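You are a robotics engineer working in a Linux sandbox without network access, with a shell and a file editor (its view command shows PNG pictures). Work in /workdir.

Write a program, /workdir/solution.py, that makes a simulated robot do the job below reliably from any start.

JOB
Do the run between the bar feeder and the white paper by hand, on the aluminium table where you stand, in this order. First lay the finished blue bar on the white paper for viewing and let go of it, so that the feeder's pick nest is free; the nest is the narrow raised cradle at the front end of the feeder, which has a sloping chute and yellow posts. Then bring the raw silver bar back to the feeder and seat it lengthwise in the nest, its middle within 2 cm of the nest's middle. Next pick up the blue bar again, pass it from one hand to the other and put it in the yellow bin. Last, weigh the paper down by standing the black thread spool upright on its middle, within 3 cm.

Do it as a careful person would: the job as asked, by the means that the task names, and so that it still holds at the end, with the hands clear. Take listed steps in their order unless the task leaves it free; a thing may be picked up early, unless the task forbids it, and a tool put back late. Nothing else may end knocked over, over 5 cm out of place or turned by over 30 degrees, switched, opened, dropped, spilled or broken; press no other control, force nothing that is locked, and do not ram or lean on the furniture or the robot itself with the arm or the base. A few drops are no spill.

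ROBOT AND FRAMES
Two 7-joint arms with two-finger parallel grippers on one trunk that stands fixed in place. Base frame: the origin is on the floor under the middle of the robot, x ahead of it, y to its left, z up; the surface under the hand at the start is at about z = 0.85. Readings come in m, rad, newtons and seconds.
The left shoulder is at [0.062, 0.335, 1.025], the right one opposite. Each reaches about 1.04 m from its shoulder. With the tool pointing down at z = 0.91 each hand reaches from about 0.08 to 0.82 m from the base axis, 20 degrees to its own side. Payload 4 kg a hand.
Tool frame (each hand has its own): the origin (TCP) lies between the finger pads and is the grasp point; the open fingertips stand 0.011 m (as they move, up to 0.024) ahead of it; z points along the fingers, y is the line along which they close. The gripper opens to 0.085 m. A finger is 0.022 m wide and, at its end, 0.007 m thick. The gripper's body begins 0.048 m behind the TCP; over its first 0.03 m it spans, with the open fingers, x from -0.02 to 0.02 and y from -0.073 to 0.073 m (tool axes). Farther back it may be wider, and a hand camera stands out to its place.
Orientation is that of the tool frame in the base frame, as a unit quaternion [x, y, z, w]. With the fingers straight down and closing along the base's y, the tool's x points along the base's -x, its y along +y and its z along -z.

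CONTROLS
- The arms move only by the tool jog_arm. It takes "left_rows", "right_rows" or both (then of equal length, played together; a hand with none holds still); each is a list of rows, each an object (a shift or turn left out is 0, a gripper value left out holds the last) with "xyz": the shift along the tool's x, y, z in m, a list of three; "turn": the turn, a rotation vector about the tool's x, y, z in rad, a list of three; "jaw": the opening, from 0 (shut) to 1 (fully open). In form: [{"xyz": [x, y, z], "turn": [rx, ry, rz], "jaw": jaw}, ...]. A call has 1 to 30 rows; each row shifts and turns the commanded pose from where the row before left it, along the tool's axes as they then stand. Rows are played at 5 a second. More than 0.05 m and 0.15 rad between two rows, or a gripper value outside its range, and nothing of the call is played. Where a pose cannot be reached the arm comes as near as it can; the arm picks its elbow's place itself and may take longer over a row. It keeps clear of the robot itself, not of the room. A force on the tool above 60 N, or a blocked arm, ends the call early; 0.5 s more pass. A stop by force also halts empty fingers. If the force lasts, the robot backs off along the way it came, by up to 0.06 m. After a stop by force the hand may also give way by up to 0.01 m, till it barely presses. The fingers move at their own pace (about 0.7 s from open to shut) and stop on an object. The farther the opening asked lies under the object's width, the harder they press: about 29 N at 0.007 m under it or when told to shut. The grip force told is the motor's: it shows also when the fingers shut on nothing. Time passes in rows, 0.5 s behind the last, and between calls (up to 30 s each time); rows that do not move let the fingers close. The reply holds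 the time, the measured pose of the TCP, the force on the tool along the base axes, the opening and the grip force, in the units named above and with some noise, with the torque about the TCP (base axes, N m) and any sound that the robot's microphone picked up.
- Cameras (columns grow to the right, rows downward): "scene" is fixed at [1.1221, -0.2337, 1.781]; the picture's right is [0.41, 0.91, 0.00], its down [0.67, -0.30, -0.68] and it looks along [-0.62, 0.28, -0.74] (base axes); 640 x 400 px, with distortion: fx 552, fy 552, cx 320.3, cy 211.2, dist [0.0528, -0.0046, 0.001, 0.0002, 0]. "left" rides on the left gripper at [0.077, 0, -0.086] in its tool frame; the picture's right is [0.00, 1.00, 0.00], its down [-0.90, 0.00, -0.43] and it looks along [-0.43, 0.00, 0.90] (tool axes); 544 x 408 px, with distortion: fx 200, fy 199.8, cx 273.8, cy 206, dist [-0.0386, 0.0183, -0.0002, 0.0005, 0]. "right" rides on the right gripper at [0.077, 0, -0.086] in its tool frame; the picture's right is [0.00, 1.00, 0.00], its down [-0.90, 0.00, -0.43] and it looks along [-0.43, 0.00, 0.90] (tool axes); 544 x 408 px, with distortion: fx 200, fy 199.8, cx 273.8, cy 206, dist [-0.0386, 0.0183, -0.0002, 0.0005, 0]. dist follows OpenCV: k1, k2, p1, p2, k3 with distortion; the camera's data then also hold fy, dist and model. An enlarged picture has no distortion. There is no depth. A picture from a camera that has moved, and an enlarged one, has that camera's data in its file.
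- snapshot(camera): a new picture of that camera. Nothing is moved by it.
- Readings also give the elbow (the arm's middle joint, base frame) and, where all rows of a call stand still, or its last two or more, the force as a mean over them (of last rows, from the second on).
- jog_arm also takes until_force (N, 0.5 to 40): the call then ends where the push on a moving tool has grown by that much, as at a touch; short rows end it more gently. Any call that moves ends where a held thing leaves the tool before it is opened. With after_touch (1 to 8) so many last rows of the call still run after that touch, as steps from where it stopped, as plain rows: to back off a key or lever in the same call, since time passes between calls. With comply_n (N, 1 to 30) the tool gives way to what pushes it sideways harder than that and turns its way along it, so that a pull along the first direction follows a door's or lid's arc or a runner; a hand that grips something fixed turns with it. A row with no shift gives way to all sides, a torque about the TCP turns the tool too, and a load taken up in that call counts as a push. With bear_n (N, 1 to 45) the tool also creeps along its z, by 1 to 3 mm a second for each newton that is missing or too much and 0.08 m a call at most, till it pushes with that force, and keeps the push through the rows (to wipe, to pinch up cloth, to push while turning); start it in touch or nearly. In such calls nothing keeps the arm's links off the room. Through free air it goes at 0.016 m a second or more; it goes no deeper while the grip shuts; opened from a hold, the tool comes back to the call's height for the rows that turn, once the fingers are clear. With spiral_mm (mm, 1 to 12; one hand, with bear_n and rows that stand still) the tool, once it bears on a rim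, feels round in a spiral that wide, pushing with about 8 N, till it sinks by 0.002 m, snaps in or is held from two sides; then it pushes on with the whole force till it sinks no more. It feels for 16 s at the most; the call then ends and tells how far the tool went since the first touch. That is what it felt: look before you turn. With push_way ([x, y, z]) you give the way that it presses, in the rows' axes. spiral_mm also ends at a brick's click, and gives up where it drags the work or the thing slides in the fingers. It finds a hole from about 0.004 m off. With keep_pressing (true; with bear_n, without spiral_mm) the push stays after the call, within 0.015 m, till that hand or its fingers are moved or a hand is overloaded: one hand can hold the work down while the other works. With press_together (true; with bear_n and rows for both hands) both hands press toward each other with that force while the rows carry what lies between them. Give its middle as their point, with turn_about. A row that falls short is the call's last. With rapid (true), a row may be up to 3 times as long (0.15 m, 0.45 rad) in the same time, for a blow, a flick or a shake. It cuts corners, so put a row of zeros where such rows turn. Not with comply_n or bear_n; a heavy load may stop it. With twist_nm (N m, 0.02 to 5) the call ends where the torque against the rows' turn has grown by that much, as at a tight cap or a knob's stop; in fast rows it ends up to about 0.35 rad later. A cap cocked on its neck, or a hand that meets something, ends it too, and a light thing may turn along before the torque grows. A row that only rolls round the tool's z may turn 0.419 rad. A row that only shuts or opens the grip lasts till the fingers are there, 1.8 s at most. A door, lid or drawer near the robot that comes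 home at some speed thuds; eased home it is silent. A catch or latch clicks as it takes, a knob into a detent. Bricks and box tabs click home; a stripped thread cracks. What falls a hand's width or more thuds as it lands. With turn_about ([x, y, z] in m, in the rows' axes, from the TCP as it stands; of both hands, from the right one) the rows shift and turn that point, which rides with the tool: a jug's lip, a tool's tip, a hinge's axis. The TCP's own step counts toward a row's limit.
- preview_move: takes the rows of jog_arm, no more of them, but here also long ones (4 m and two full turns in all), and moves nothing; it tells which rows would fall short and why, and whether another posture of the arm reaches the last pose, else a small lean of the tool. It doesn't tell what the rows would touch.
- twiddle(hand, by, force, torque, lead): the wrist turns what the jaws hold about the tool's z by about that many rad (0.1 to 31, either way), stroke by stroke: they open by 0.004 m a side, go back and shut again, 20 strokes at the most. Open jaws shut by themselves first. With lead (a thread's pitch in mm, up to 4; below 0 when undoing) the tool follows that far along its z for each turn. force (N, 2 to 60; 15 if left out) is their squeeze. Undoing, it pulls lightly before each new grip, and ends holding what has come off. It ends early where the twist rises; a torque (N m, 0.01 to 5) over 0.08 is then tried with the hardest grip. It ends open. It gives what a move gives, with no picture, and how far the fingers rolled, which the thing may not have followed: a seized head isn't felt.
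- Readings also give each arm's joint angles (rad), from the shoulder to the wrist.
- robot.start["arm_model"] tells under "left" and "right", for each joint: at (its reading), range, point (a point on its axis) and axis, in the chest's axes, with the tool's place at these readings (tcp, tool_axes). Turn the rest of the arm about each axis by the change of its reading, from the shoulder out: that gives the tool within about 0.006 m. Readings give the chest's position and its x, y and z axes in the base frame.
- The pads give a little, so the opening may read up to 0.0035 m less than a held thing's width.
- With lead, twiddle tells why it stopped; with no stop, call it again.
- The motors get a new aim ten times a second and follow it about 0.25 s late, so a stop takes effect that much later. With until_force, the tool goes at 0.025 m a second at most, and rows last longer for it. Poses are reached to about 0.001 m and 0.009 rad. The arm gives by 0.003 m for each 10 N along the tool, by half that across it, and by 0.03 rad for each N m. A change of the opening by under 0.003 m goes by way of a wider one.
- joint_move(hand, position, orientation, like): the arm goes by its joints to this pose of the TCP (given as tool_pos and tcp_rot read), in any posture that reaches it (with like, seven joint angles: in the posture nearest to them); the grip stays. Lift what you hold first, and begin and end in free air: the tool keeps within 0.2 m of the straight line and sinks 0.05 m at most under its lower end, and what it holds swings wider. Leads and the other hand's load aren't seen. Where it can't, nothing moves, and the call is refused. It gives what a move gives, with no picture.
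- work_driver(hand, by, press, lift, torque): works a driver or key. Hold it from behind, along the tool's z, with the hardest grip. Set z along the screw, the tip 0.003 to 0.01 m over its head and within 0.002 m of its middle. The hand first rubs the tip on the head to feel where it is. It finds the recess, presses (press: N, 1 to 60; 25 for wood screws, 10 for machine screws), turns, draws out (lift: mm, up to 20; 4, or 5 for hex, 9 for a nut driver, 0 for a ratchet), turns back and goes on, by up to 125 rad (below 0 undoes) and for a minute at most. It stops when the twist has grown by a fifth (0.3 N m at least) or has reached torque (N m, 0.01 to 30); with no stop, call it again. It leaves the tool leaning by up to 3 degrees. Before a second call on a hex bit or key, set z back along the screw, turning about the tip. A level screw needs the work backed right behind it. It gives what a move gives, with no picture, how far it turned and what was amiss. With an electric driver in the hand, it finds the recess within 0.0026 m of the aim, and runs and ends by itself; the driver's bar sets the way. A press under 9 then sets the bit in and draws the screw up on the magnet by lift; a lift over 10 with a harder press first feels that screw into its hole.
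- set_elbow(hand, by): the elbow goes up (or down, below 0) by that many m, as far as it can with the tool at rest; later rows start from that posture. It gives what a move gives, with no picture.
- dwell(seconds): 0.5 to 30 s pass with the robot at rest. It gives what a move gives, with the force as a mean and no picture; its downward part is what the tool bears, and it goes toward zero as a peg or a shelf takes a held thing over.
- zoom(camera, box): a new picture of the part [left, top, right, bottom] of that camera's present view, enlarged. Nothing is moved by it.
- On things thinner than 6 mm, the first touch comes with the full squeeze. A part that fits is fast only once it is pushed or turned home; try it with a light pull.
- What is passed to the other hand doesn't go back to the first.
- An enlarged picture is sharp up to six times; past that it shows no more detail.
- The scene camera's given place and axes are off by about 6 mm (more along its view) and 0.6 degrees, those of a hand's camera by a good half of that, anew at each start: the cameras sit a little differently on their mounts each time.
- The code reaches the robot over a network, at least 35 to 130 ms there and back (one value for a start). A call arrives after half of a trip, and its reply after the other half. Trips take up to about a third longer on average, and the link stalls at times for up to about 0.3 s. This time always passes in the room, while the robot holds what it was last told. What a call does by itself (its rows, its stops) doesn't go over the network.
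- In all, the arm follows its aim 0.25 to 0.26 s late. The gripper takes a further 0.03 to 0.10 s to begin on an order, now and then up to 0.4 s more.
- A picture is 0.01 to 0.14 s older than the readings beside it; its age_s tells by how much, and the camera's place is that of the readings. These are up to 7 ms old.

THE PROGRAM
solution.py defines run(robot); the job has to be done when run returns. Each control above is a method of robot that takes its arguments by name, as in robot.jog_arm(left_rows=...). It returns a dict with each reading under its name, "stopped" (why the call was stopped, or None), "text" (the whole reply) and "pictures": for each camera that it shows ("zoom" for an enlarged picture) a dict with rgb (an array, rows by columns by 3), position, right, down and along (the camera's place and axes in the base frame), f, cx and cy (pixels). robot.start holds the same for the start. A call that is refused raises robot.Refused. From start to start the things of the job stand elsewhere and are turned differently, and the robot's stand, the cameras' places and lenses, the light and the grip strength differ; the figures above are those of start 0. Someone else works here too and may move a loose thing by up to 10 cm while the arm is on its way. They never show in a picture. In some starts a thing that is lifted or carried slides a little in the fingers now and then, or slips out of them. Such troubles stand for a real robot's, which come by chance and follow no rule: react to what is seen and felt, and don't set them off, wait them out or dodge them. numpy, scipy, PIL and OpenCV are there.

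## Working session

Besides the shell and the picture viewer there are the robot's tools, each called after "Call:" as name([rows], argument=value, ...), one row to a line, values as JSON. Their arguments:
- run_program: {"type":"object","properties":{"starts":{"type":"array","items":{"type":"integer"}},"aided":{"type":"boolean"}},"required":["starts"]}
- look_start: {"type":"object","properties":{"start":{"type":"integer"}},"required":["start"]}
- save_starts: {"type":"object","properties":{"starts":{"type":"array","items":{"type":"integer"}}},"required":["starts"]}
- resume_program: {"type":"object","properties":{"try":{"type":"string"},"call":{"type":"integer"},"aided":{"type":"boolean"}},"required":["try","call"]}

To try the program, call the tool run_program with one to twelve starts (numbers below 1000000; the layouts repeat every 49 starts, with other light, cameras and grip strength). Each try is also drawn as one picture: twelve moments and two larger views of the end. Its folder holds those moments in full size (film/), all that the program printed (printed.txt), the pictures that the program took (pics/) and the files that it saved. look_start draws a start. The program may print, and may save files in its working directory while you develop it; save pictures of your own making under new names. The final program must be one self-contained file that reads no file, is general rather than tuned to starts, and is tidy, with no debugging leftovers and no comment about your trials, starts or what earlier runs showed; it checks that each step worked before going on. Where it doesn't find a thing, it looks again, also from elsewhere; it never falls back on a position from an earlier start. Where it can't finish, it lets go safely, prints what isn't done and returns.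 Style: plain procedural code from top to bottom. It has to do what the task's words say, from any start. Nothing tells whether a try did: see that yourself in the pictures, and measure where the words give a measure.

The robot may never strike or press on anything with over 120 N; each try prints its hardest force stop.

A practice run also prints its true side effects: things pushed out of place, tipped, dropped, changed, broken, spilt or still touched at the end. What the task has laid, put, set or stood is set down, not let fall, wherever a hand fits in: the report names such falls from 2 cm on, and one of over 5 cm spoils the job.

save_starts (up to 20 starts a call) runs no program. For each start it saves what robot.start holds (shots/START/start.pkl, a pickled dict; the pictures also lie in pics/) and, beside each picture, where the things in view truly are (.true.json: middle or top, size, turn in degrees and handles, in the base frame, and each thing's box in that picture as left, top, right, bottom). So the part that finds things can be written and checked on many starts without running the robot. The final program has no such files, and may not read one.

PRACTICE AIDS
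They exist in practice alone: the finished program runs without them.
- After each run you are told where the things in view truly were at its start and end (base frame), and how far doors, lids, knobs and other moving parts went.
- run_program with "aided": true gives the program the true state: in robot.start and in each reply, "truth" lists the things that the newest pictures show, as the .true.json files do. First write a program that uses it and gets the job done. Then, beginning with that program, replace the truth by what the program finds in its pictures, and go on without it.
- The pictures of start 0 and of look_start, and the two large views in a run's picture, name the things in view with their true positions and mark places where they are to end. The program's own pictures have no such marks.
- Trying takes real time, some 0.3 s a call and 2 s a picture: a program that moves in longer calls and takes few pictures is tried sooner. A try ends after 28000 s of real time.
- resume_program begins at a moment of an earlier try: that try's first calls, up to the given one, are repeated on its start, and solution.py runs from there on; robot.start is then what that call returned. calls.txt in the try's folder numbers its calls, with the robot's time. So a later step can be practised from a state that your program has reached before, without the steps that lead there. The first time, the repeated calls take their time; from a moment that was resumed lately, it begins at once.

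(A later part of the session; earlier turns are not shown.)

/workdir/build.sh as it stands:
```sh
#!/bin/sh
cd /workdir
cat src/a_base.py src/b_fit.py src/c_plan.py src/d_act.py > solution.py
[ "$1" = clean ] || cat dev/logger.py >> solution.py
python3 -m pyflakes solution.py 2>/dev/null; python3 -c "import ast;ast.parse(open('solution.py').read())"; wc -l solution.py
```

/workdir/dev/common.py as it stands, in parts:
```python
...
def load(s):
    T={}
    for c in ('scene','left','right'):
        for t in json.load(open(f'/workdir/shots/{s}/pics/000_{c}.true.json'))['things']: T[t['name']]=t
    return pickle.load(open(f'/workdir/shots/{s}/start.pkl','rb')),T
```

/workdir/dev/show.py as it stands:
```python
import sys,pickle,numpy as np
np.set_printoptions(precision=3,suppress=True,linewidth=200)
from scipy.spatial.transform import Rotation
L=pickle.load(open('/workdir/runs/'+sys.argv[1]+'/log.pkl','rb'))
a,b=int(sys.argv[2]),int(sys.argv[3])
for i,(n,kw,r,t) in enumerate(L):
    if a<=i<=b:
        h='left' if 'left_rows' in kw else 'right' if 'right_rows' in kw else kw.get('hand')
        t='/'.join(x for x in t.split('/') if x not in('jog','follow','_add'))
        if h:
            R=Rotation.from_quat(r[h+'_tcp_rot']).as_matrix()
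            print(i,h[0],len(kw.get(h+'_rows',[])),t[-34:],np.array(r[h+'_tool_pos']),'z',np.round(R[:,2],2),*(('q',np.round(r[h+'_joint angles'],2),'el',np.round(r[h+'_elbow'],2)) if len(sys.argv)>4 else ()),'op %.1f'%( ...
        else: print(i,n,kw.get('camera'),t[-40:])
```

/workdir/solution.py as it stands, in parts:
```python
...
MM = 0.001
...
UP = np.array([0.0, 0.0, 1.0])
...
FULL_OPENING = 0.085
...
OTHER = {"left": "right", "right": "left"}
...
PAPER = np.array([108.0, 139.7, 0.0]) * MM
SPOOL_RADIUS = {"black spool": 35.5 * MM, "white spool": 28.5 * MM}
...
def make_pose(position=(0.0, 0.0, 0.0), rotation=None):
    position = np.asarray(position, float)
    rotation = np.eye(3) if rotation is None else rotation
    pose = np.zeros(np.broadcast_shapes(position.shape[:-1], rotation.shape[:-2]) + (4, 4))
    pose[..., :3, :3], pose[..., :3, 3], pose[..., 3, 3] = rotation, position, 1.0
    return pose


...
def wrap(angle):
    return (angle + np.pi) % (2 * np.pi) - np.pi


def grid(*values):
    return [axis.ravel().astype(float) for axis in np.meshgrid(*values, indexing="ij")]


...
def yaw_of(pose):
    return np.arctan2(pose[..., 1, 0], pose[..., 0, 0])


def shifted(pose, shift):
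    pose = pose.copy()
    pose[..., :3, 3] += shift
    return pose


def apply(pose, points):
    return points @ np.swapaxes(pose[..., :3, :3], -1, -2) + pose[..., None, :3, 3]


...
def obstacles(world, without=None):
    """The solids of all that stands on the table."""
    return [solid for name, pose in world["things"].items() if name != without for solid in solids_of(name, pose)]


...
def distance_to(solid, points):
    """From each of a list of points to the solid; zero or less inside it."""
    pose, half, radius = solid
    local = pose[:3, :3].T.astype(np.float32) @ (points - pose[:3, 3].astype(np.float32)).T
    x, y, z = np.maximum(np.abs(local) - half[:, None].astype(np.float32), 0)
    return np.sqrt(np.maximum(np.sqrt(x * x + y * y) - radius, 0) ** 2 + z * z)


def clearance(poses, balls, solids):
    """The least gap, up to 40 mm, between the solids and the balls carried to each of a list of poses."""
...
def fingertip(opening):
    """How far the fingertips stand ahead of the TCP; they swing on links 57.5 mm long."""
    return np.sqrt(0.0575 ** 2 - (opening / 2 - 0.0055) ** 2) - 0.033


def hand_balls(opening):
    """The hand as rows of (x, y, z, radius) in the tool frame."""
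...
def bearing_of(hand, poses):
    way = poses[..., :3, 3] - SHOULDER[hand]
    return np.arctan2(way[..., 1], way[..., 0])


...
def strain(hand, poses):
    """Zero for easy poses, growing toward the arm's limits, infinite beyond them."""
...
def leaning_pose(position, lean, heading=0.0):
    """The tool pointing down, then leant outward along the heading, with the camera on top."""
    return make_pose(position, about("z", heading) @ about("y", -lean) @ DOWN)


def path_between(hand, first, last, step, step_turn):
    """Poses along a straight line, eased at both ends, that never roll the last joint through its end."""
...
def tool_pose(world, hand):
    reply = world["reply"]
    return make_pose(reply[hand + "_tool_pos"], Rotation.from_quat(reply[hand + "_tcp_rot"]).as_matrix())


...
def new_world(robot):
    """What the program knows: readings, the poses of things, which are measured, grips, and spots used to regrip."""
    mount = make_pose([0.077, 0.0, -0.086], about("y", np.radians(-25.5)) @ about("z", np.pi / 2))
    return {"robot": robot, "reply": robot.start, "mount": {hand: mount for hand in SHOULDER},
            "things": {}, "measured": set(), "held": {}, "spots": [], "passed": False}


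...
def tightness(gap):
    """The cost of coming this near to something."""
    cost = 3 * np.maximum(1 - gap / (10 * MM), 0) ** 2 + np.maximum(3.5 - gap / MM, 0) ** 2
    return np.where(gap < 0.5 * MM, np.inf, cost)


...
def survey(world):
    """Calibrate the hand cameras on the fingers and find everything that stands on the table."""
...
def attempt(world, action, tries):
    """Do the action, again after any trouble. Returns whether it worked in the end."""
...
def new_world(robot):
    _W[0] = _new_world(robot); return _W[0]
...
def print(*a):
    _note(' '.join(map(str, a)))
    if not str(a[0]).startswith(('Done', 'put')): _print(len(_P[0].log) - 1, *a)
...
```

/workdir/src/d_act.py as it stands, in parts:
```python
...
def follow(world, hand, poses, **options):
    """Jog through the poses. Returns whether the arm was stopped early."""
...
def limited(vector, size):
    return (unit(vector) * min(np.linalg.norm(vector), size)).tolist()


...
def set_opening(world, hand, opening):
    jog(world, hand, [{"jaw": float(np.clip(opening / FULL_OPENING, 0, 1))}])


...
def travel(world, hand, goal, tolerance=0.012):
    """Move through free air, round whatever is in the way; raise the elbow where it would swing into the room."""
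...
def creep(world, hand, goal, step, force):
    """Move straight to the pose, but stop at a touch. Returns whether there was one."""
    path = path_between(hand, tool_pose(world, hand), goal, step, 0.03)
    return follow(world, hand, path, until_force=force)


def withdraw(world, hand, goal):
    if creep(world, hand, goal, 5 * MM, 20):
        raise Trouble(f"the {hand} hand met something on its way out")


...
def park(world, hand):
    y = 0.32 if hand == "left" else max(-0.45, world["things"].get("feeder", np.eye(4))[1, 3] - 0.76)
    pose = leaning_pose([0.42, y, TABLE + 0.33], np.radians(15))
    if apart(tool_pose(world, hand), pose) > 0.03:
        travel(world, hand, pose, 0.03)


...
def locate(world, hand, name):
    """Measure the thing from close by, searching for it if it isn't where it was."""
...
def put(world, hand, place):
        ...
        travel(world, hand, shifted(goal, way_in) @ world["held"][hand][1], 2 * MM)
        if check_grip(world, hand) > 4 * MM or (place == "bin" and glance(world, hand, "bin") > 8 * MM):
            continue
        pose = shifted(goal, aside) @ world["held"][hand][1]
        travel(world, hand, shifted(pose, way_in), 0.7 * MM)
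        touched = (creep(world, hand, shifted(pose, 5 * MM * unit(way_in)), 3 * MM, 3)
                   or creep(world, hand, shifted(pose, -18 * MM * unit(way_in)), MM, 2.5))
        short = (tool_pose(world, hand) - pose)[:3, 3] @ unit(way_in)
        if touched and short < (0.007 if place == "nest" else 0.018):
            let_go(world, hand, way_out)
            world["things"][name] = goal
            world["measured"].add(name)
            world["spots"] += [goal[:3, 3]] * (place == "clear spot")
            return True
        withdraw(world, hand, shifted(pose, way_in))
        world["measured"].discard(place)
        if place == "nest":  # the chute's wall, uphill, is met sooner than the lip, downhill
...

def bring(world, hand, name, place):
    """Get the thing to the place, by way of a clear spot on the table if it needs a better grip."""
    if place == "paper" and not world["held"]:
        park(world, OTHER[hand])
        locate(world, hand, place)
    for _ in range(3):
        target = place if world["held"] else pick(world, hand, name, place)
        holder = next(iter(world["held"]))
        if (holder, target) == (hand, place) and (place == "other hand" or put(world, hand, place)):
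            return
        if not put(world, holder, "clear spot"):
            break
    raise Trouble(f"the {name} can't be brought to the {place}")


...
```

```bash
cd /workdir && tail -22 runs/016_start32/events.txt | cut -c1-150; python3 dev/show.py 016_start32 150 168 | grep -v zoom | cut -c1-150; cat dev/data.py | head -40; cat dev/build_drop.sh
```

```text
103 in hand blue bar [ 0.486 -0.032  0.951] sc 0.51 moved [ 0. -0.] 1 deg
114 in hand blue bar [ 0.684 -0.436  1.001] sc 0.53 moved [-0. -1.] -1 deg
115 measure bin x1 [ 0.679 -0.446  0.85 ] sc 0.55
119 STOP row 9 (right hand) touch
119 put blue bar bin True 0.6 [0.4, -0.4, 1.1]
122 measure blue bar x1 [ 0.684 -0.436  0.866] sc 0.66
123 Done: pass the blue bar to the other hand and put it in the bin.
127 measure paper x2 [ 0.668 -0.098  0.85 ] sc 0.73
131 measure black spool x2 [0.565 0.25  0.895] sc 0.73
131 pick black spool by left for paper: p-22 a5.4 h-0.9 op 85 in [0. 0. 1.] out [0. 0. 1.]
134 measure black spool x1 None sc 0.73
134 Trouble: the black spool has been moved.
138 measure paper x2 [ 0.669 -0.097  0.85 ] sc 0.70
142 measure black spool x2 [0.629 0.305 0.886] sc 0.70
146 measure black spool x2 [0.621 0.305 0.895] sc 0.70
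146 pick black spool by left for paper: p-22 a5.4 h-0.9 op 85 in [0. 0. 1.] out [0. 0. 1.]
149 measure black spool x1 [0.621 0.305 0.895] sc 0.70
161 STOP row 8 (left hand) touch
161 put black spool paper True 0.2 [-0.1, 0.0, -2.1]
164 measure black spool x1 [ 0.673 -0.087  0.895] sc 0.70
168 measure paper x2 [ 0.666 -0.098  0.85 ] sc 0.65
168 Done: stand the black spool on the paper.
150 l 2 d_spool_on_paper/bring/pick/travel [0.62  0.305 0.983] z [ 0.19 -0.33 -0.92] op 85.6 F [-1.  0.  0.] 
151 l 2 d_spool_on_paper/bring/pick/travel [0.622 0.305 0.982] z [ 0.19 -0.33 -0.92] op 85.6 F [-0. -0. -0.] 
152 l 2 d_spool_on_paper/bring/pick/travel [0.62  0.304 0.982] z [ 0.19 -0.34 -0.92] op 85.6 F [-0.  0.  0.] 
153 l 21 ol_on_paper/bring/pick/creep/creep [0.62  0.304 0.907] z [ 0.19 -0.33 -0.92] op 85.6 F [-0.  0.  1.] 
154 l 2 per/bring/pick/squeeze/set_opening [0.621 0.305 0.907] z [ 0.19 -0.33 -0.92] op 69.2 F [ 1. -0.  2.] 
155 l 14 ol_on_paper/bring/pick/creep/creep [0.621 0.305 0.963] z [ 0.19 -0.32 -0.93] op 68.8 F [-0.  1. -2.] 
156 l 13 nd_spool_on_paper/bring/put/travel [ 0.668 -0.098  0.964] z [ 0.19 -0.33 -0.92] op 68.8 F [ 0.  1. -2.] 
157 l 2 nd_spool_on_paper/bring/put/travel [ 0.669 -0.097  0.963] z [ 0.19 -0.33 -0.92] op 68.8 F [-0.  0. -1.] 
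158 l 2 nd_spool_on_paper/bring/put/travel [ 0.668 -0.098  0.963] z [ 0.19 -0.33 -0.92] op 68.8 F [ 0.  0. -2.] 
159 l 2 nd_spool_on_paper/bring/put/travel [ 0.668 -0.097  0.964] z [ 0.19 -0.33 -0.92] op 68.8 F [ 1.  0. -2.] 
160 l 20 ool_on_paper/bring/put/creep/creep [ 0.669 -0.098  0.911] z [ 0.19 -0.33 -0.92] op 68.8 F [-0. -0. -2.] 
161 l 25 ool_on_paper/bring/put/creep/creep [ 0.668 -0.097  0.907] z [ 0.19 -0.33 -0.92] op 68.8 F [-0.  0. -2.] STOP
162 l 2 paper/bring/put/let_go/set_opening [ 0.668 -0.097  0.907] z [ 0.19 -0.33 -0.92] op 85.1 F [0. 0. 0.] 
163 l 17 ng/put/let_go/withdraw/creep/creep [ 0.669 -0.097  0.982] z [ 0.19 -0.33 -0.92] op 85.1 F [-1.  0. -1.] 
165 l 7 here_on/locate/look_closely/travel [0.61  0.007 1.091] z [ 0.14 -0.31 -0.94] op 85.1 F [ 1. -1.  0.] 
167 l 9 here_on/locate/look_closely/travel [ 0.441 -0.042  1.007] z [ 0.64 -0.07 -0.77] op 85.1 F [0. 0. 0.] 
import pickle,cv2,numpy as np,types,sys,glob,importlib.util
sys.path.insert(0,'/workdir/dev')
from montage import mont
def module(*parts):
    src=''.join(open(f'/workdir/src/{p}').read() for p in parts)
    open('/tmp/mod_cat.py','w').write(src)
    m=types.ModuleType('m');exec(compile(src,'/tmp/mod_cat.py','exec'),m.__dict__);return m
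def read_log(path):
    L=pickle.load(open(path+'/log.pkl','rb'))
    for n,kw,r,t in L:
        for c,p in r['pictures'].items(): p['rgb']=cv2.imdecode(p['rgb'],1)
    return L
def views(S,path,fix=None):
    L=read_log(path); w=S.new_world(types.SimpleNamespace(start=L[0][2])); out=[];T={}
    if fix: fix(w)
    for n,kw,r,t in L:
        if 'left_tool_pos' in r: w['reply']=r
        for x in r.get('truth',[]): T[x['name']]=x
        for c,p in r['pictures'].items():
            cam=kw.get('camera',c); v=S.make_view(w,cam,p); v['tag']=t or 'start'; v['truth']=dict(T); v['reply']=w['reply']; out.append(v)
    for v in out:
        for k,x in T.items(): v['truth'].setdefault(k,x)
    return w,out
def true_pose(S,T,name):
    key={'blue bar':'finished anodised bar','raw bar':'raw aluminium bar','black spool':'thread spool','white spool':'part-used thread spool','bin':'done bin','feeder':'bar feeder','paper':'sheet of paper'}[name]
    t=T.get(key)
    if t is None: return None
    c=np.array(t.get('centre',t.get('top')),float)
    if name=='feeder': return S.make_pose(c+[-0.207,-0.095,-0.055])
    if name=='paper':
        k=np.array(t['corners']);d=k[0]-k[3];return S.flat_pose(*c,np.arctan2(d[1],d[0]))
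    if name=='bin': return S.flat_pose(c[0],c[1],0.85,np.radians(t['yaw']-90))
    if 'spool' in name: return S.make_pose(c)
    return S.flat_pose(*c,np.radians(t['yaw']+90))
def draw_solids(S,im,v,solids,col=(0,255,0)):
    import itertools
    for pose,half,r in solids:
        if half.max()>0.4: continue
        C=S.apply(pose,S.corners(half+[r,r,0]))
        for i,j in itertools.combinations(range(8),2):
#!/bin/sh
cd /workdir; ./build.sh
echo "DROPS_SPEC=$1; STEP_LIST=$2; SEED=${3:-0}" >> solution.py; cat dev/dropper.py >> solution.py; python3 -m pyflakes solution.py
```

```bash
cd /workdir && rm -rf dev/src_bak_016 && cp -r src dev/src_bak_016 && python3 - <<'EOF'
p='src/d_act.py';s=open(p).read()
old='''def bring(world, hand, name, place):
    """Get the thing to the place, by way of a clear spot on the table if it needs a better grip."""
    if place == "paper" and not world["held"]:
        park(world, OTHER[hand])
        locate(world, hand, place)
'''
new='''def slide_paper_back(world, hand):
    """What slips onto the paper may nudge it; the shut fingertips then draw it back to where it lay at first."""
    paper = world["things"]["paper"]
    shift = np.array(limited(world.setdefault("paper's place", paper[:3, 3]) - paper[:3, 3], 0.04))
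    x, y, lean, heading = grid((-0.07, 0, 0.07), (-0.09, 0, 0.09), np.radians([0, 15, 30, 45]), (-0.7, 0, 0.7))
    poses = leaning_pose(apply(paper, np.column_stack([x, y, 0 * x])), lean, bearing_of(hand, paper) + heading)
    poses, costs = poses @ make_pose(-fingertip(0.0) * UP), lean ** 2 + 10 * np.hypot(x, y)
    for ends in (poses, shifted(poses, shift)):
        costs += strain(hand, ends) + tightness(clearance(ends, hand_balls(0.0), obstacles(world)) / 3 - 2 * MM)
    if np.linalg.norm(shift) < 0.01 or not np.isfinite(costs.min()):
        return
    pose = poses[np.argmin(costs)]
    set_opening(world, hand, 0.0)
    travel(world, hand, shifted(pose, 0.025 * UP), 3 * MM)
    world["measured"].clear()
    if creep(world, hand, shifted(pose, -8 * MM * UP), 2 * MM, 2.5):
        pose = tool_pose(world, hand)
        path = path_between(hand, pose, shifted(pose, shift), 2 * MM, 0.03)
        follow(world, hand, path, bear_n=4, push_way=(-UP @ pose[:3, :3]).tolist())
    withdraw(world, hand, shifted(tool_pose(world, hand), 0.03 * UP))
    set_opening(world, hand, FULL_OPENING)
    locate(world, hand, "paper")


def bring(world, hand, name, place):
    """Get the thing to the place, by way of a clear spot on the table if it needs a better grip."""
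    if place == "paper" and not world["held"]:
        park(world, OTHER[hand])
        locate(world, hand, place)
        slide_paper_back(world, hand)
'''
assert old in s;s=s.replace(old,new)
old='''if touched and short < (0.007 if place == "nest" else 0.018):'''
new='''if touched and short < (0.007 if place == "nest" else 0.04 if name in SPOOL_RADIUS else 0.018):'''
assert old in s;s=s.replace(old,new)
open(p,'w').write(s)
EOF
cat > dev/build_resume.py <<'EOF'
# usage: build_resume.py RUN CALL "python statements using world"
import sys,pickle,base64,subprocess,copy
import numpy as np
run,call,code=sys.argv[1],int(sys.argv[2]),sys.argv[3]
L=pickle.load(open('/workdir/runs/'+run+'/log.pkl','rb'))
start=dict(L[0][2]);start.pop('state',None)
state=L[min(call+1,len(L)-1)][2]['state']
papers=[r['state']['things']['paper'] for n,kw,r,t in L if r['state'] and 'paper' in r['state']['measured']]
state.setdefault("paper's place",papers[0][:3,3])
blob=base64.b64encode(pickle.dumps((start,state))).decode()
subprocess.run(['/workdir/build.sh'])
open('/workdir/solution.py','a').write('''
import base64 as _b64
_START,_STATE=_pickle.loads(_b64.b64decode(%r))
for _p in _START['pictures'].values(): _p['rgb']=cv2.imdecode(_p['rgb'],1)
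def _real_run(robot):
    now=robot.start; robot.start=_START
    world=new_world(robot); world.update(_STATE); world['reply']=now
%s
'''%(blob,'\n'.join('    '+l for l in code.split('\n'))))
EOF
python3 dev/build_resume.py 016_start10 168 'attempt(world, stand_spool_on_paper, 10); attempt(world, clear_hands, 3)'; grep -n "Trouble\|measure" runs/016_start1/events.txt | tail -14
```

```text
1752 solution.py
44:127 measure black spool x2 [0.59  0.392 0.895] sc 0.70
46:130 measure black spool x1 [0.589 0.393 0.895] sc 0.70
48:137 Trouble: the black spool slipped out of the left hand.
49:141 measure paper x2 [ 0.817 -0.149  0.85 ] sc 0.69
50:145 measure black spool x2 None sc 0.69
51:151 measure black spool x2 [0.6   0.344 0.895] sc 0.69
53:154 measure black spool x1 [0.599 0.345 0.895] sc 0.69
55:161 Trouble: the black spool slipped out of the left hand.
56:165 measure paper x2 [ 0.803 -0.15   0.85 ] sc 0.61
57:169 measure black spool x2 None sc 0.61
58:175 measure black spool x2 [ 0.753 -0.059  0.895] sc 0.61
60:178 measure black spool x1 [ 0.753 -0.059  0.895] sc 0.61
63:193 measure black spool x1 [ 0.805 -0.149  0.895] sc 0.61
64:197 measure paper x2 [ 0.804 -0.149  0.85 ] sc 0.51
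```

Call:
resume_program(try="016_start10", call=168)

```text
start 10: the program ran to its end; ended at 543 s after 29 calls; force stops 0; side effects: none; picture: runs/017_start10/film.png
truly, at the start (base frame, m): finished anodised bar middle [0.955, 0.134, 0.862], turned -95.0 degrees; sheet of paper middle [0.818, -0.148, 0.85]; raw aluminium bar middle [0.64, 0.04, 0.862], turned -90.0 degrees; bar feeder middle [1.118, 0.282, 0.981], turned -90.0 degrees; done bin top [0.581, -0.222, 0.854], turned 83.0 degrees; thread spool middle [0.738, 0.339, 0.895], turned 126.0 degrees; part-used thread spool middle [0.488, 0.13, 0.895], turned -90.0 degrees; yellow parts bin middle [0.581, -0.222, 0.912], turned 83.0 degrees
truly, at the end (base frame, m): finished anodised bar middle [0.72, -0.01, 0.863], turned -134.0 degrees; sheet of paper middle [0.813, -0.152, 0.85]; raw aluminium bar middle [0.913, 0.187, 0.926], turned -90.0 degrees; bar feeder middle [1.118, 0.282, 0.981], turned -90.0 degrees; done bin top [0.581, -0.222, 0.854], turned 83.0 degrees; thread spool middle [0.814, -0.151, 0.895], turned 40.0 degrees; part-used thread spool middle [0.488, 0.13, 0.895], turned -90.0 degrees; yellow parts bin middle [0.581, -0.222, 0.912], turned 83.0 degrees; main switch middle [0.37, 0.33, 0.748], turned to 90.0 degrees (shut 0.0, open 90.0)
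truly, parts that move: feeder ram slides from 0 (shut) to 124 (open) mm: 0 at the start, 0 to 0 on the way, 0 at the end; main switch turns from 0 (shut) to 90 (open) degrees: 90 at the start, 90 to 90 on the way, 90 at the end
real 139 s, calls 30, robot time 543
```

```bash
cd /workdir && cat runs/017_start10/events.txt | cut -c1-160; python3 dev/show.py 017_start10 0 30 | grep -v zoom | cut -c1-150; grep -n "def slide_paper_back" src/d_act.py
```

```text
4 measure paper x2 [ 0.814 -0.151  0.85 ] sc 0.60
8 measure black spool x2 [0.738 0.339 0.895] sc 0.60
8 pick black spool by left for paper: p-45 a9.9 h8.1 op 85 in [0. 0. 1.] out [0. 0. 1.]
11 measure black spool x1 [0.738 0.339 0.895] sc 0.60
21 STOP row 7 (left hand) touch
21 put black spool paper True 2.6 [-0.7, 0.3, 0.9]
24 measure black spool x1 [ 0.814 -0.151  0.895] sc 0.60
28 measure paper x2 [ 0.814 -0.151  0.85 ] sc 0.52
0 start None 
1 l 17 r/bring/locate/look_closely/travel [ 0.653 -0.112  1.066] z [ 0.5  -0.02 -0.87] op 52.3 F [ 1. -1. -1.] 
3 l 8 r/bring/locate/look_closely/travel [ 0.634 -0.086  1.046] z [ 0.64 -0.03 -0.76] op 52.3 F [-1. -1.  0.] 
5 l 15 ng/pick/locate/look_closely/travel [0.616 0.375 1.045] z [ 0.5   0.   -0.87] op 52.3 F [ 0. -1.  1.] 
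7 l 8 ng/pick/locate/look_closely/travel [0.673 0.223 1.045] z [ 0.24  0.43 -0.87] op 52.3 F [ 1.  1. -0.] 
9 l 2 ol_on_paper/bring/pick/set_opening [0.673 0.224 1.046] z [ 0.25  0.43 -0.87] op 85.4 F [ 1. -1.  0.] 
10 l 8 d_spool_on_paper/bring/pick/travel [0.738 0.338 0.988] z [ 0.35  0.61 -0.7 ] op 85.4 F [-1. -0.  0.] 
12 l 2 d_spool_on_paper/bring/pick/travel [0.738 0.338 0.988] z [ 0.36  0.61 -0.71] op 85.4 F [-1.  0.  1.] 
13 l 21 ol_on_paper/bring/pick/creep/creep [0.738 0.338 0.914] z [ 0.35  0.61 -0.71] op 85.4 F [-0. -0. -0.] 
14 l 2 per/bring/pick/squeeze/set_opening [0.738 0.338 0.915] z [ 0.35  0.61 -0.71] op 69.5 F [-0. -0.  1.] 
15 l 13 ol_on_paper/bring/pick/creep/creep [0.738 0.34  0.968] z [ 0.35  0.61 -0.71] op 69.5 F [-0. -0. -3.] 
16 l 25 nd_spool_on_paper/bring/put/travel [ 0.814 -0.152  0.969] z [ 0.61 -0.35 -0.71] op 69.5 F [ 1.  0. -1.] 
17 l 2 nd_spool_on_paper/bring/put/travel [ 0.814 -0.152  0.968] z [ 0.62 -0.35 -0.71] op 69.5 F [ 0.  0. -3.] 
18 l 2 nd_spool_on_paper/bring/put/travel [ 0.814 -0.15   0.969] z [ 0.61 -0.35 -0.71] op 69.5 F [ 0. -1. -2.] 
19 l 2 nd_spool_on_paper/bring/put/travel [ 0.814 -0.152  0.969] z [ 0.61 -0.35 -0.71] op 69.5 F [ 0.  0. -3.] 
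20 l 20 ool_on_paper/bring/put/creep/creep [ 0.812 -0.151  0.918] z [ 0.61 -0.35 -0.71] op 68.8 F [ 1. -0. -2.] 
21 l 25 ool_on_paper/bring/put/creep/creep [ 0.813 -0.151  0.916] z [ 0.61 -0.35 -0.71] op 68.8 F [-1.  0.  1.] STOP
22 l 2 paper/bring/put/let_go/set_opening [ 0.812 -0.15   0.915] z [ 0.62 -0.35 -0.7 ] op 85.2 F [ 0.  1. -0.] 
23 l 17 ng/put/let_go/withdraw/creep/creep [ 0.813 -0.151  0.99 ] z [ 0.62 -0.35 -0.7 ] op 85.2 F [-0. -1. -0.] 
25 l 7 here_on/locate/look_closely/travel [ 0.65  -0.115  1.069] z [ 0.5  -0.02 -0.87] op 85.2 F [ 0.  1. -1.] 
27 l 13 here_on/locate/look_closely/travel [ 0.566 -0.047  0.956] z [ 0.64 -0.42 -0.64] op 85.2 F [0. 1. 0.] 
29 l 16 _real_run/clear_hands/park/travel [0.418 0.32  1.181] z [ 0.26  0.   -0.96] op 85.2 F [ 1.  1. -1.] 
312:def slide_paper_back(world, hand):
```

```bash
cd /workdir && cat > dev/slider.py <<'EOF'

def _real_run(robot):
    world = new_world(robot)
    survey(world)
    locate(world, "left", "paper")
    home = world["things"]["paper"][:3, 3].copy()
    def go(offset):
        world["paper's place"] = home + np.array([*offset, 0.0])
        before = world["things"]["paper"]
        slide_paper_back(world, "left")
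        now = world["things"]["paper"]
        print("asked", np.round((world["paper's place"] - before[:3, 3])[:2] * 1e3), "got", np.round((now - before)[:2, 3] * 1e3), "yaw %.1f" % np.degrees(wrap(yaw_of(now) - yaw_of(before))))
    for offset in ((-0.02, 0.02), (0.01, -0.015), (0.0, 0.0)):
        go(offset)
    attempt(world, stand_spool_on_paper, 5)
    for offset in ((-0.02, -0.02), (0.0, 0.0)):
        go(offset)
        locate(world, "left", "black spool")
    attempt(world, clear_hands, 3)
EOF
./build.sh && cat dev/slider.py >> solution.py
```

```text
1752 solution.py
```

Call:
run_program(starts=[10,36], aided=true)

```text
start 10: the program ran to its end; ended at 342 s after 149 calls; force stops 0; side effects: none; picture: runs/018_start10/film.png
truly, at the start (base frame, m): finished anodised bar middle [0.955, 0.134, 0.862], turned -95.0 degrees; sheet of paper middle [0.818, -0.148, 0.85]; raw aluminium bar middle [0.64, 0.04, 0.862], turned -90.0 degrees; bar feeder middle [1.118, 0.282, 0.981], turned -90.0 degrees; done bin top [0.581, -0.222, 0.854], turned 83.0 degrees; thread spool middle [0.738, 0.339, 0.895], turned 126.0 degrees; part-used thread spool middle [0.488, 0.13, 0.895], turned -90.0 degrees; yellow parts bin middle [0.581, -0.222, 0.912], turned 83.0 degrees
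truly, at the end (base frame, m): finished anodised bar middle [0.955, 0.134, 0.862], turned -95.0 degrees; sheet of paper middle [0.822, -0.147, 0.85]; raw aluminium bar middle [0.64, 0.04, 0.862], turned -90.0 degrees; bar feeder middle [1.118, 0.282, 0.981], turned -90.0 degrees; done bin top [0.581, -0.222, 0.854], turned 83.0 degrees; thread spool middle [0.823, -0.148, 0.895], turned 68.0 degrees; part-used thread spool middle [0.488, 0.13, 0.895], turned -90.0 degrees; yellow parts bin middle [0.581, -0.222, 0.912], turned 83.0 degrees; main switch middle [0.37, 0.33, 0.748], turned to 90.0 degrees (shut 0.0, open 90.0)
truly, parts that move: feeder ram slides from 0 (shut) to 124 (open) mm: 0 at the start, 0 to 0 on the way, 0 at the end; main switch turns from 0 (shut) to 90 (open) degrees: 90 at the start, 90 to 90 on the way, 90 at the end
42 asked [-20.  20.] got [-11.  21.] yaw 5.7
52 asked [ 21. -36.] got [ 21. -33.] yaw 0.7
62 asked [-10.  12.] got [-9. 12.] yaw 0.9
86 Trouble: the black spool slipped out of the left hand.
130 asked [-27. -24.] got [ 2. -9.] yaw 19.9
144 asked [-9.  5.] got [-4.  6.] yaw 2.4
real 753 s, calls 150, robot time 342

start 36: the program ran to its end; ended at 310 s after 113 calls; force stops 0; side effects: none; picture: runs/018_start36/film.png
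truly, at the start (base frame, m): finished anodised bar middle [0.649, 0.374, 0.862], turned -92.0 degrees; sheet of paper middle [0.568, 0.102, 0.85]; raw aluminium bar middle [0.378, 0.215, 0.862], turned -90.0 degrees; bar feeder middle [0.868, 0.532, 0.981], turned -90.0 degrees; done bin top [0.441, -0.214, 0.854], turned 57.0 degrees; thread spool middle [0.447, 0.446, 0.895], turned -27.0 degrees; part-used thread spool middle [0.296, 0.38, 0.895], turned -90.0 degrees; yellow parts bin middle [0.441, -0.214, 0.912], turned 57.0 degrees
truly, at the end (base frame, m): finished anodised bar middle [0.649, 0.374, 0.862], turned -92.0 degrees; sheet of paper middle [0.567, 0.092, 0.85]; raw aluminium bar middle [0.378, 0.215, 0.862], turned -90.0 degrees; bar feeder middle [0.868, 0.532, 0.981], turned -90.0 degrees; done bin top [0.441, -0.214, 0.854], turned 57.0 degrees; thread spool middle [0.567, 0.091, 0.895], turned 27.0 degrees; yellow parts bin middle [0.441, -0.214, 0.912], turned 57.0 degrees; part-used thread spool middle [0.296, 0.38, 0.895], turned -90.0 degrees; desk computer middle [0.673, -0.575, 1.074], turned -90.0 degrees; power lead middle [0.486, -0.551, 0.836]; computer plug middle [0.28, -0.55, 0.838], turned -90.0 degrees
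truly, parts that move: feeder ram slides from 0 (shut) to 124 (open) mm: 0 at the start, 0 to 0 on the way, 0 at the end
48 asked [-20.  20.] got [-20.  21.] yaw 0.1
58 asked [ 30. -36.] got [ 27. -30.] yaw 0.0
68 asked [-7.  8.] got [-7.  7.] yaw 0.1
104 asked [-20. -19.] got [-0. -8.] yaw -11.5
108 asked [1. 9.] got [0. 0.] yaw 0.0
real 648 s, calls 114, robot time 310
```

```bash
cd /workdir && python3 - <<'EOF'
p='src/d_act.py';s=open(p).read()
a=s.index('def slide_paper_back');b=s.index('def bring(')
new='''def slide_paper_back(world, hand, name):
    """A slip onto the paper may nudge it. If it is bare, the shut fingertips draw it back to where it lay."""
    paper = world["things"]["paper"]
    shift = limited(world.setdefault("paper's place", paper[:3, 3]) - paper[:3, 3], 0.04)
    if np.linalg.norm(shift) < 0.01:
        return
    locate(world, hand, name)
    lean, heading = np.radians(grid((0, 15, 30, 45), (-40, 0, 40)))
    poses = leaning_pose(paper[:3, 3], lean, bearing_of(hand, paper) + heading) @ make_pose(-fingertip(0.0) * UP)
    costs = lean ** 2 + sum(strain(hand, ends) + tightness(clearance(ends, hand_balls(0.0), obstacles(world)) / 4)
                            for ends in (poses, shifted(poses, shift)))
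    if costs.min() > 4 or distance_to((paper, PAPER, 0.0), world["things"][name][None, :3, 3])[0] < 0.06:
        return
    del world["paper's place"]
    set_opening(world, hand, 0.0)
    travel(world, hand, shifted(poses[np.argmin(costs)], 0.025 * UP), 3 * MM)
    if creep(world, hand, shifted(poses[np.argmin(costs)], -8 * MM * UP), 2 * MM, 2.5):
        pose = tool_pose(world, hand)
        path = path_between(hand, pose, shifted(pose, shift), 2 * MM, 0.03)
        follow(world, hand, path, bear_n=4, push_way=(-UP @ pose[:3, :3]).tolist())
    withdraw(world, hand, shifted(tool_pose(world, hand), 0.03 * UP))
    set_opening(world, hand, FULL_OPENING)
    locate(world, hand, "paper")


'''
s=s[:a]+new+s[b:]
s=s.replace("        slide_paper_back(world, hand)\n","        slide_paper_back(world, hand, name)\n")
open(p,'w').write(s)
EOF
cat > dev/slider.py <<'EOF'

def _real_run(robot):
    world = new_world(robot)
    survey(world)
    locate(world, "left", "paper")
    home = world["things"]["paper"][:3, 3].copy()
    def go(offset):
        world["paper's place"] = home + np.array([*offset, 0.0])
        before = world["things"]["paper"]
        slide_paper_back(world, "left", "black spool")
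        now = world["things"]["paper"]
        print("asked", np.round((home[:2] + offset - before[:2, 3]) * 1e3), "got", np.round((now - before)[:2, 3] * 1e3), "yaw %.1f" % np.degrees(wrap(yaw_of(now) - yaw_of(before))))
    go((0.005, 0.028))
    world["paper's place"] = home
    attempt(world, stand_spool_on_paper, 5)
    go((0.0, 0.025))
    attempt(world, clear_hands, 3)
EOF
./build.sh && cat dev/slider.py >> solution.py
```

```text
1753 solution.py
```

Call:
run_program(starts=[10,5,16], aided=true)

```text
start 10: the program ran to its end; ended at 276 s after 118 calls; force stops 0; side effects: none; picture: runs/019_start10/film.png
truly, at the start (base frame, m): finished anodised bar middle [0.955, 0.134, 0.862], turned -95.0 degrees; sheet of paper middle [0.818, -0.148, 0.85]; raw aluminium bar middle [0.64, 0.04, 0.862], turned -90.0 degrees; bar feeder middle [1.118, 0.282, 0.981], turned -90.0 degrees; done bin top [0.581, -0.222, 0.854], turned 83.0 degrees; thread spool middle [0.738, 0.339, 0.895], turned 126.0 degrees; part-used thread spool middle [0.488, 0.13, 0.895], turned -90.0 degrees; yellow parts bin middle [0.581, -0.222, 0.912], turned 83.0 degrees
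truly, at the end (base frame, m): finished anodised bar middle [0.955, 0.134, 0.862], turned -95.0 degrees; sheet of paper middle [0.816, -0.146, 0.85]; raw aluminium bar middle [0.64, 0.04, 0.862], turned -90.0 degrees; bar feeder middle [1.118, 0.282, 0.981], turned -90.0 degrees; done bin top [0.581, -0.222, 0.854], turned 83.0 degrees; thread spool middle [0.817, -0.146, 0.895], turned 26.0 degrees; part-used thread spool middle [0.488, 0.13, 0.895], turned -90.0 degrees; yellow parts bin middle [0.581, -0.222, 0.912], turned 83.0 degrees; main switch middle [0.37, 0.33, 0.748], turned to 90.0 degrees (shut 0.0, open 90.0)
truly, parts that move: feeder ram slides from 0 (shut) to 124 (open) mm: 0 at the start, 0 to 0 on the way, 0 at the end; main switch turns from 0 (shut) to 90 (open) degrees: 90 at the start, 90 to 90 on the way, 90 at the end
47 asked [ 5. 28.] got [ 5. 29.] yaw 0.1
77 Trouble: the black spool slipped out of the left hand.
117 asked [ 1. 23.] got [0. 0.] yaw 0.0
real 616 s, calls 119, robot time 276

start 5: the program ran to its end; ended at 206 s after 91 calls; force stops 0; side effects: none; picture: runs/019_start5/film.png
truly, at the start (base frame, m): finished anodised bar middle [0.889, 0.033, 0.862], turned 107.0 degrees; sheet of paper middle [0.818, -0.148, 0.85]; raw aluminium bar middle [0.715, 0.026, 0.862], turned -90.0 degrees; bar feeder middle [1.118, 0.282, 0.981], turned -90.0 degrees; done bin top [0.846, -0.443, 0.854], turned -66.0 degrees; thread spool middle [0.758, 0.409, 0.895], turned 89.0 degrees; part-used thread spool middle [0.593, 0.13, 0.895], turned -90.0 degrees
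truly, at the end (base frame, m): finished anodised bar middle [0.889, 0.033, 0.862], turned 107.0 degrees; sheet of paper middle [0.817, -0.148, 0.85]; raw aluminium bar middle [0.715, 0.026, 0.862], turned -90.0 degrees; bar feeder middle [1.118, 0.282, 0.981], turned -90.0 degrees; done bin top [0.846, -0.443, 0.854], turned -66.0 degrees; thread spool middle [0.825, -0.153, 0.895], turned -16.0 degrees; part-used thread spool middle [0.593, 0.13, 0.895], turned -90.0 degrees; main switch middle [0.37, 0.33, 0.748], turned to 90.0 degrees (shut 0.0, open 90.0)
truly, parts that move: feeder ram slides from 0 (shut) to 124 (open) mm: 0 at the start, 0 to 0 on the way, 0 at the end; main switch turns from 0 (shut) to 90 (open) degrees: 90 at the start, 90 to 90 on the way, 90 at the end
48 asked [ 5. 28.] got [ 3. 13.] yaw -0.4
90 asked [ 1. 25.] got [0. 0.] yaw 0.0
real 462 s, calls 92, robot time 206

start 16: the program ran to its end; ended at 345 s after 122 calls; force stops 0; side effects: none; picture: runs/019_start16/film.png
truly, at the start (base frame, m): finished anodised bar middle [0.784, 0.306, 0.904], turned 178.0 degrees; sheet of paper middle [0.668, -0.098, 0.85]; raw aluminium bar middle [0.366, 0.065, 0.862], turned -90.0 degrees; bar feeder middle [0.968, 0.332, 0.981], turned -90.0 degrees; done bin top [0.703, -0.416, 0.854], turned -14.0 degrees; thread spool middle [0.442, 0.334, 0.895], turned 122.0 degrees; part-used thread spool middle [0.375, 0.18, 0.895], turned -90.0 degrees
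truly, at the end (base frame, m): finished anodised bar middle [0.784, 0.306, 0.904], turned 178.0 degrees; sheet of paper middle [0.666, -0.075, 0.85]; raw aluminium bar middle [0.366, 0.065, 0.862], turned -90.0 degrees; bar feeder middle [0.968, 0.332, 0.981], turned -90.0 degrees; done bin top [0.703, -0.416, 0.854], turned -14.0 degrees; thread spool middle [0.509, 0.304, 0.895], turned 123.0 degrees; part-used thread spool middle [0.375, 0.18, 0.895], turned -90.0 degrees; yellow parts bin middle [0.703, -0.416, 0.912], turned -14.0 degrees
truly, parts that move: feeder ram slides from 0 (shut) to 124 (open) mm: 0 at the start, 0 to 0 on the way, 0 at the end; main switch turns from 0 (shut) to 90 (open) degrees: 90 at the start, 90 to 90 on the way, 90 at the end
54 asked [ 5. 28.] got [ 5. 30.] yaw -0.2
79 Trouble: the left arm was stopped: stopped in row 17 (left hand): the arm was blocked (upper arm on something outside); the commanded pose is now the measured one.
86 Trouble: the left arm was stopped: stopped in row 11 (left hand): the arm was blocked (upper arm on something outside); the commanded pose is now the measured one.
93 Trouble: the left arm was stopped: stopped in row 10 (left hand): the arm was blocked (upper arm on something outside); the commanded pose is now the measured one.
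100 Trouble: the left arm was stopped: stopped in row 14 (left hand): the arm was blocked (upper arm on something outside); the commanded pose is now the measured one.
107 Trouble: the left arm was stopped: stopped in row 10 (left hand): the arm was blocked (upper arm on something outside); the commanded pose is now the measured one.
121 asked [-1. 24.] got [-2. 24.] yaw 0.8
real 757 s, calls 123, robot time 345
```

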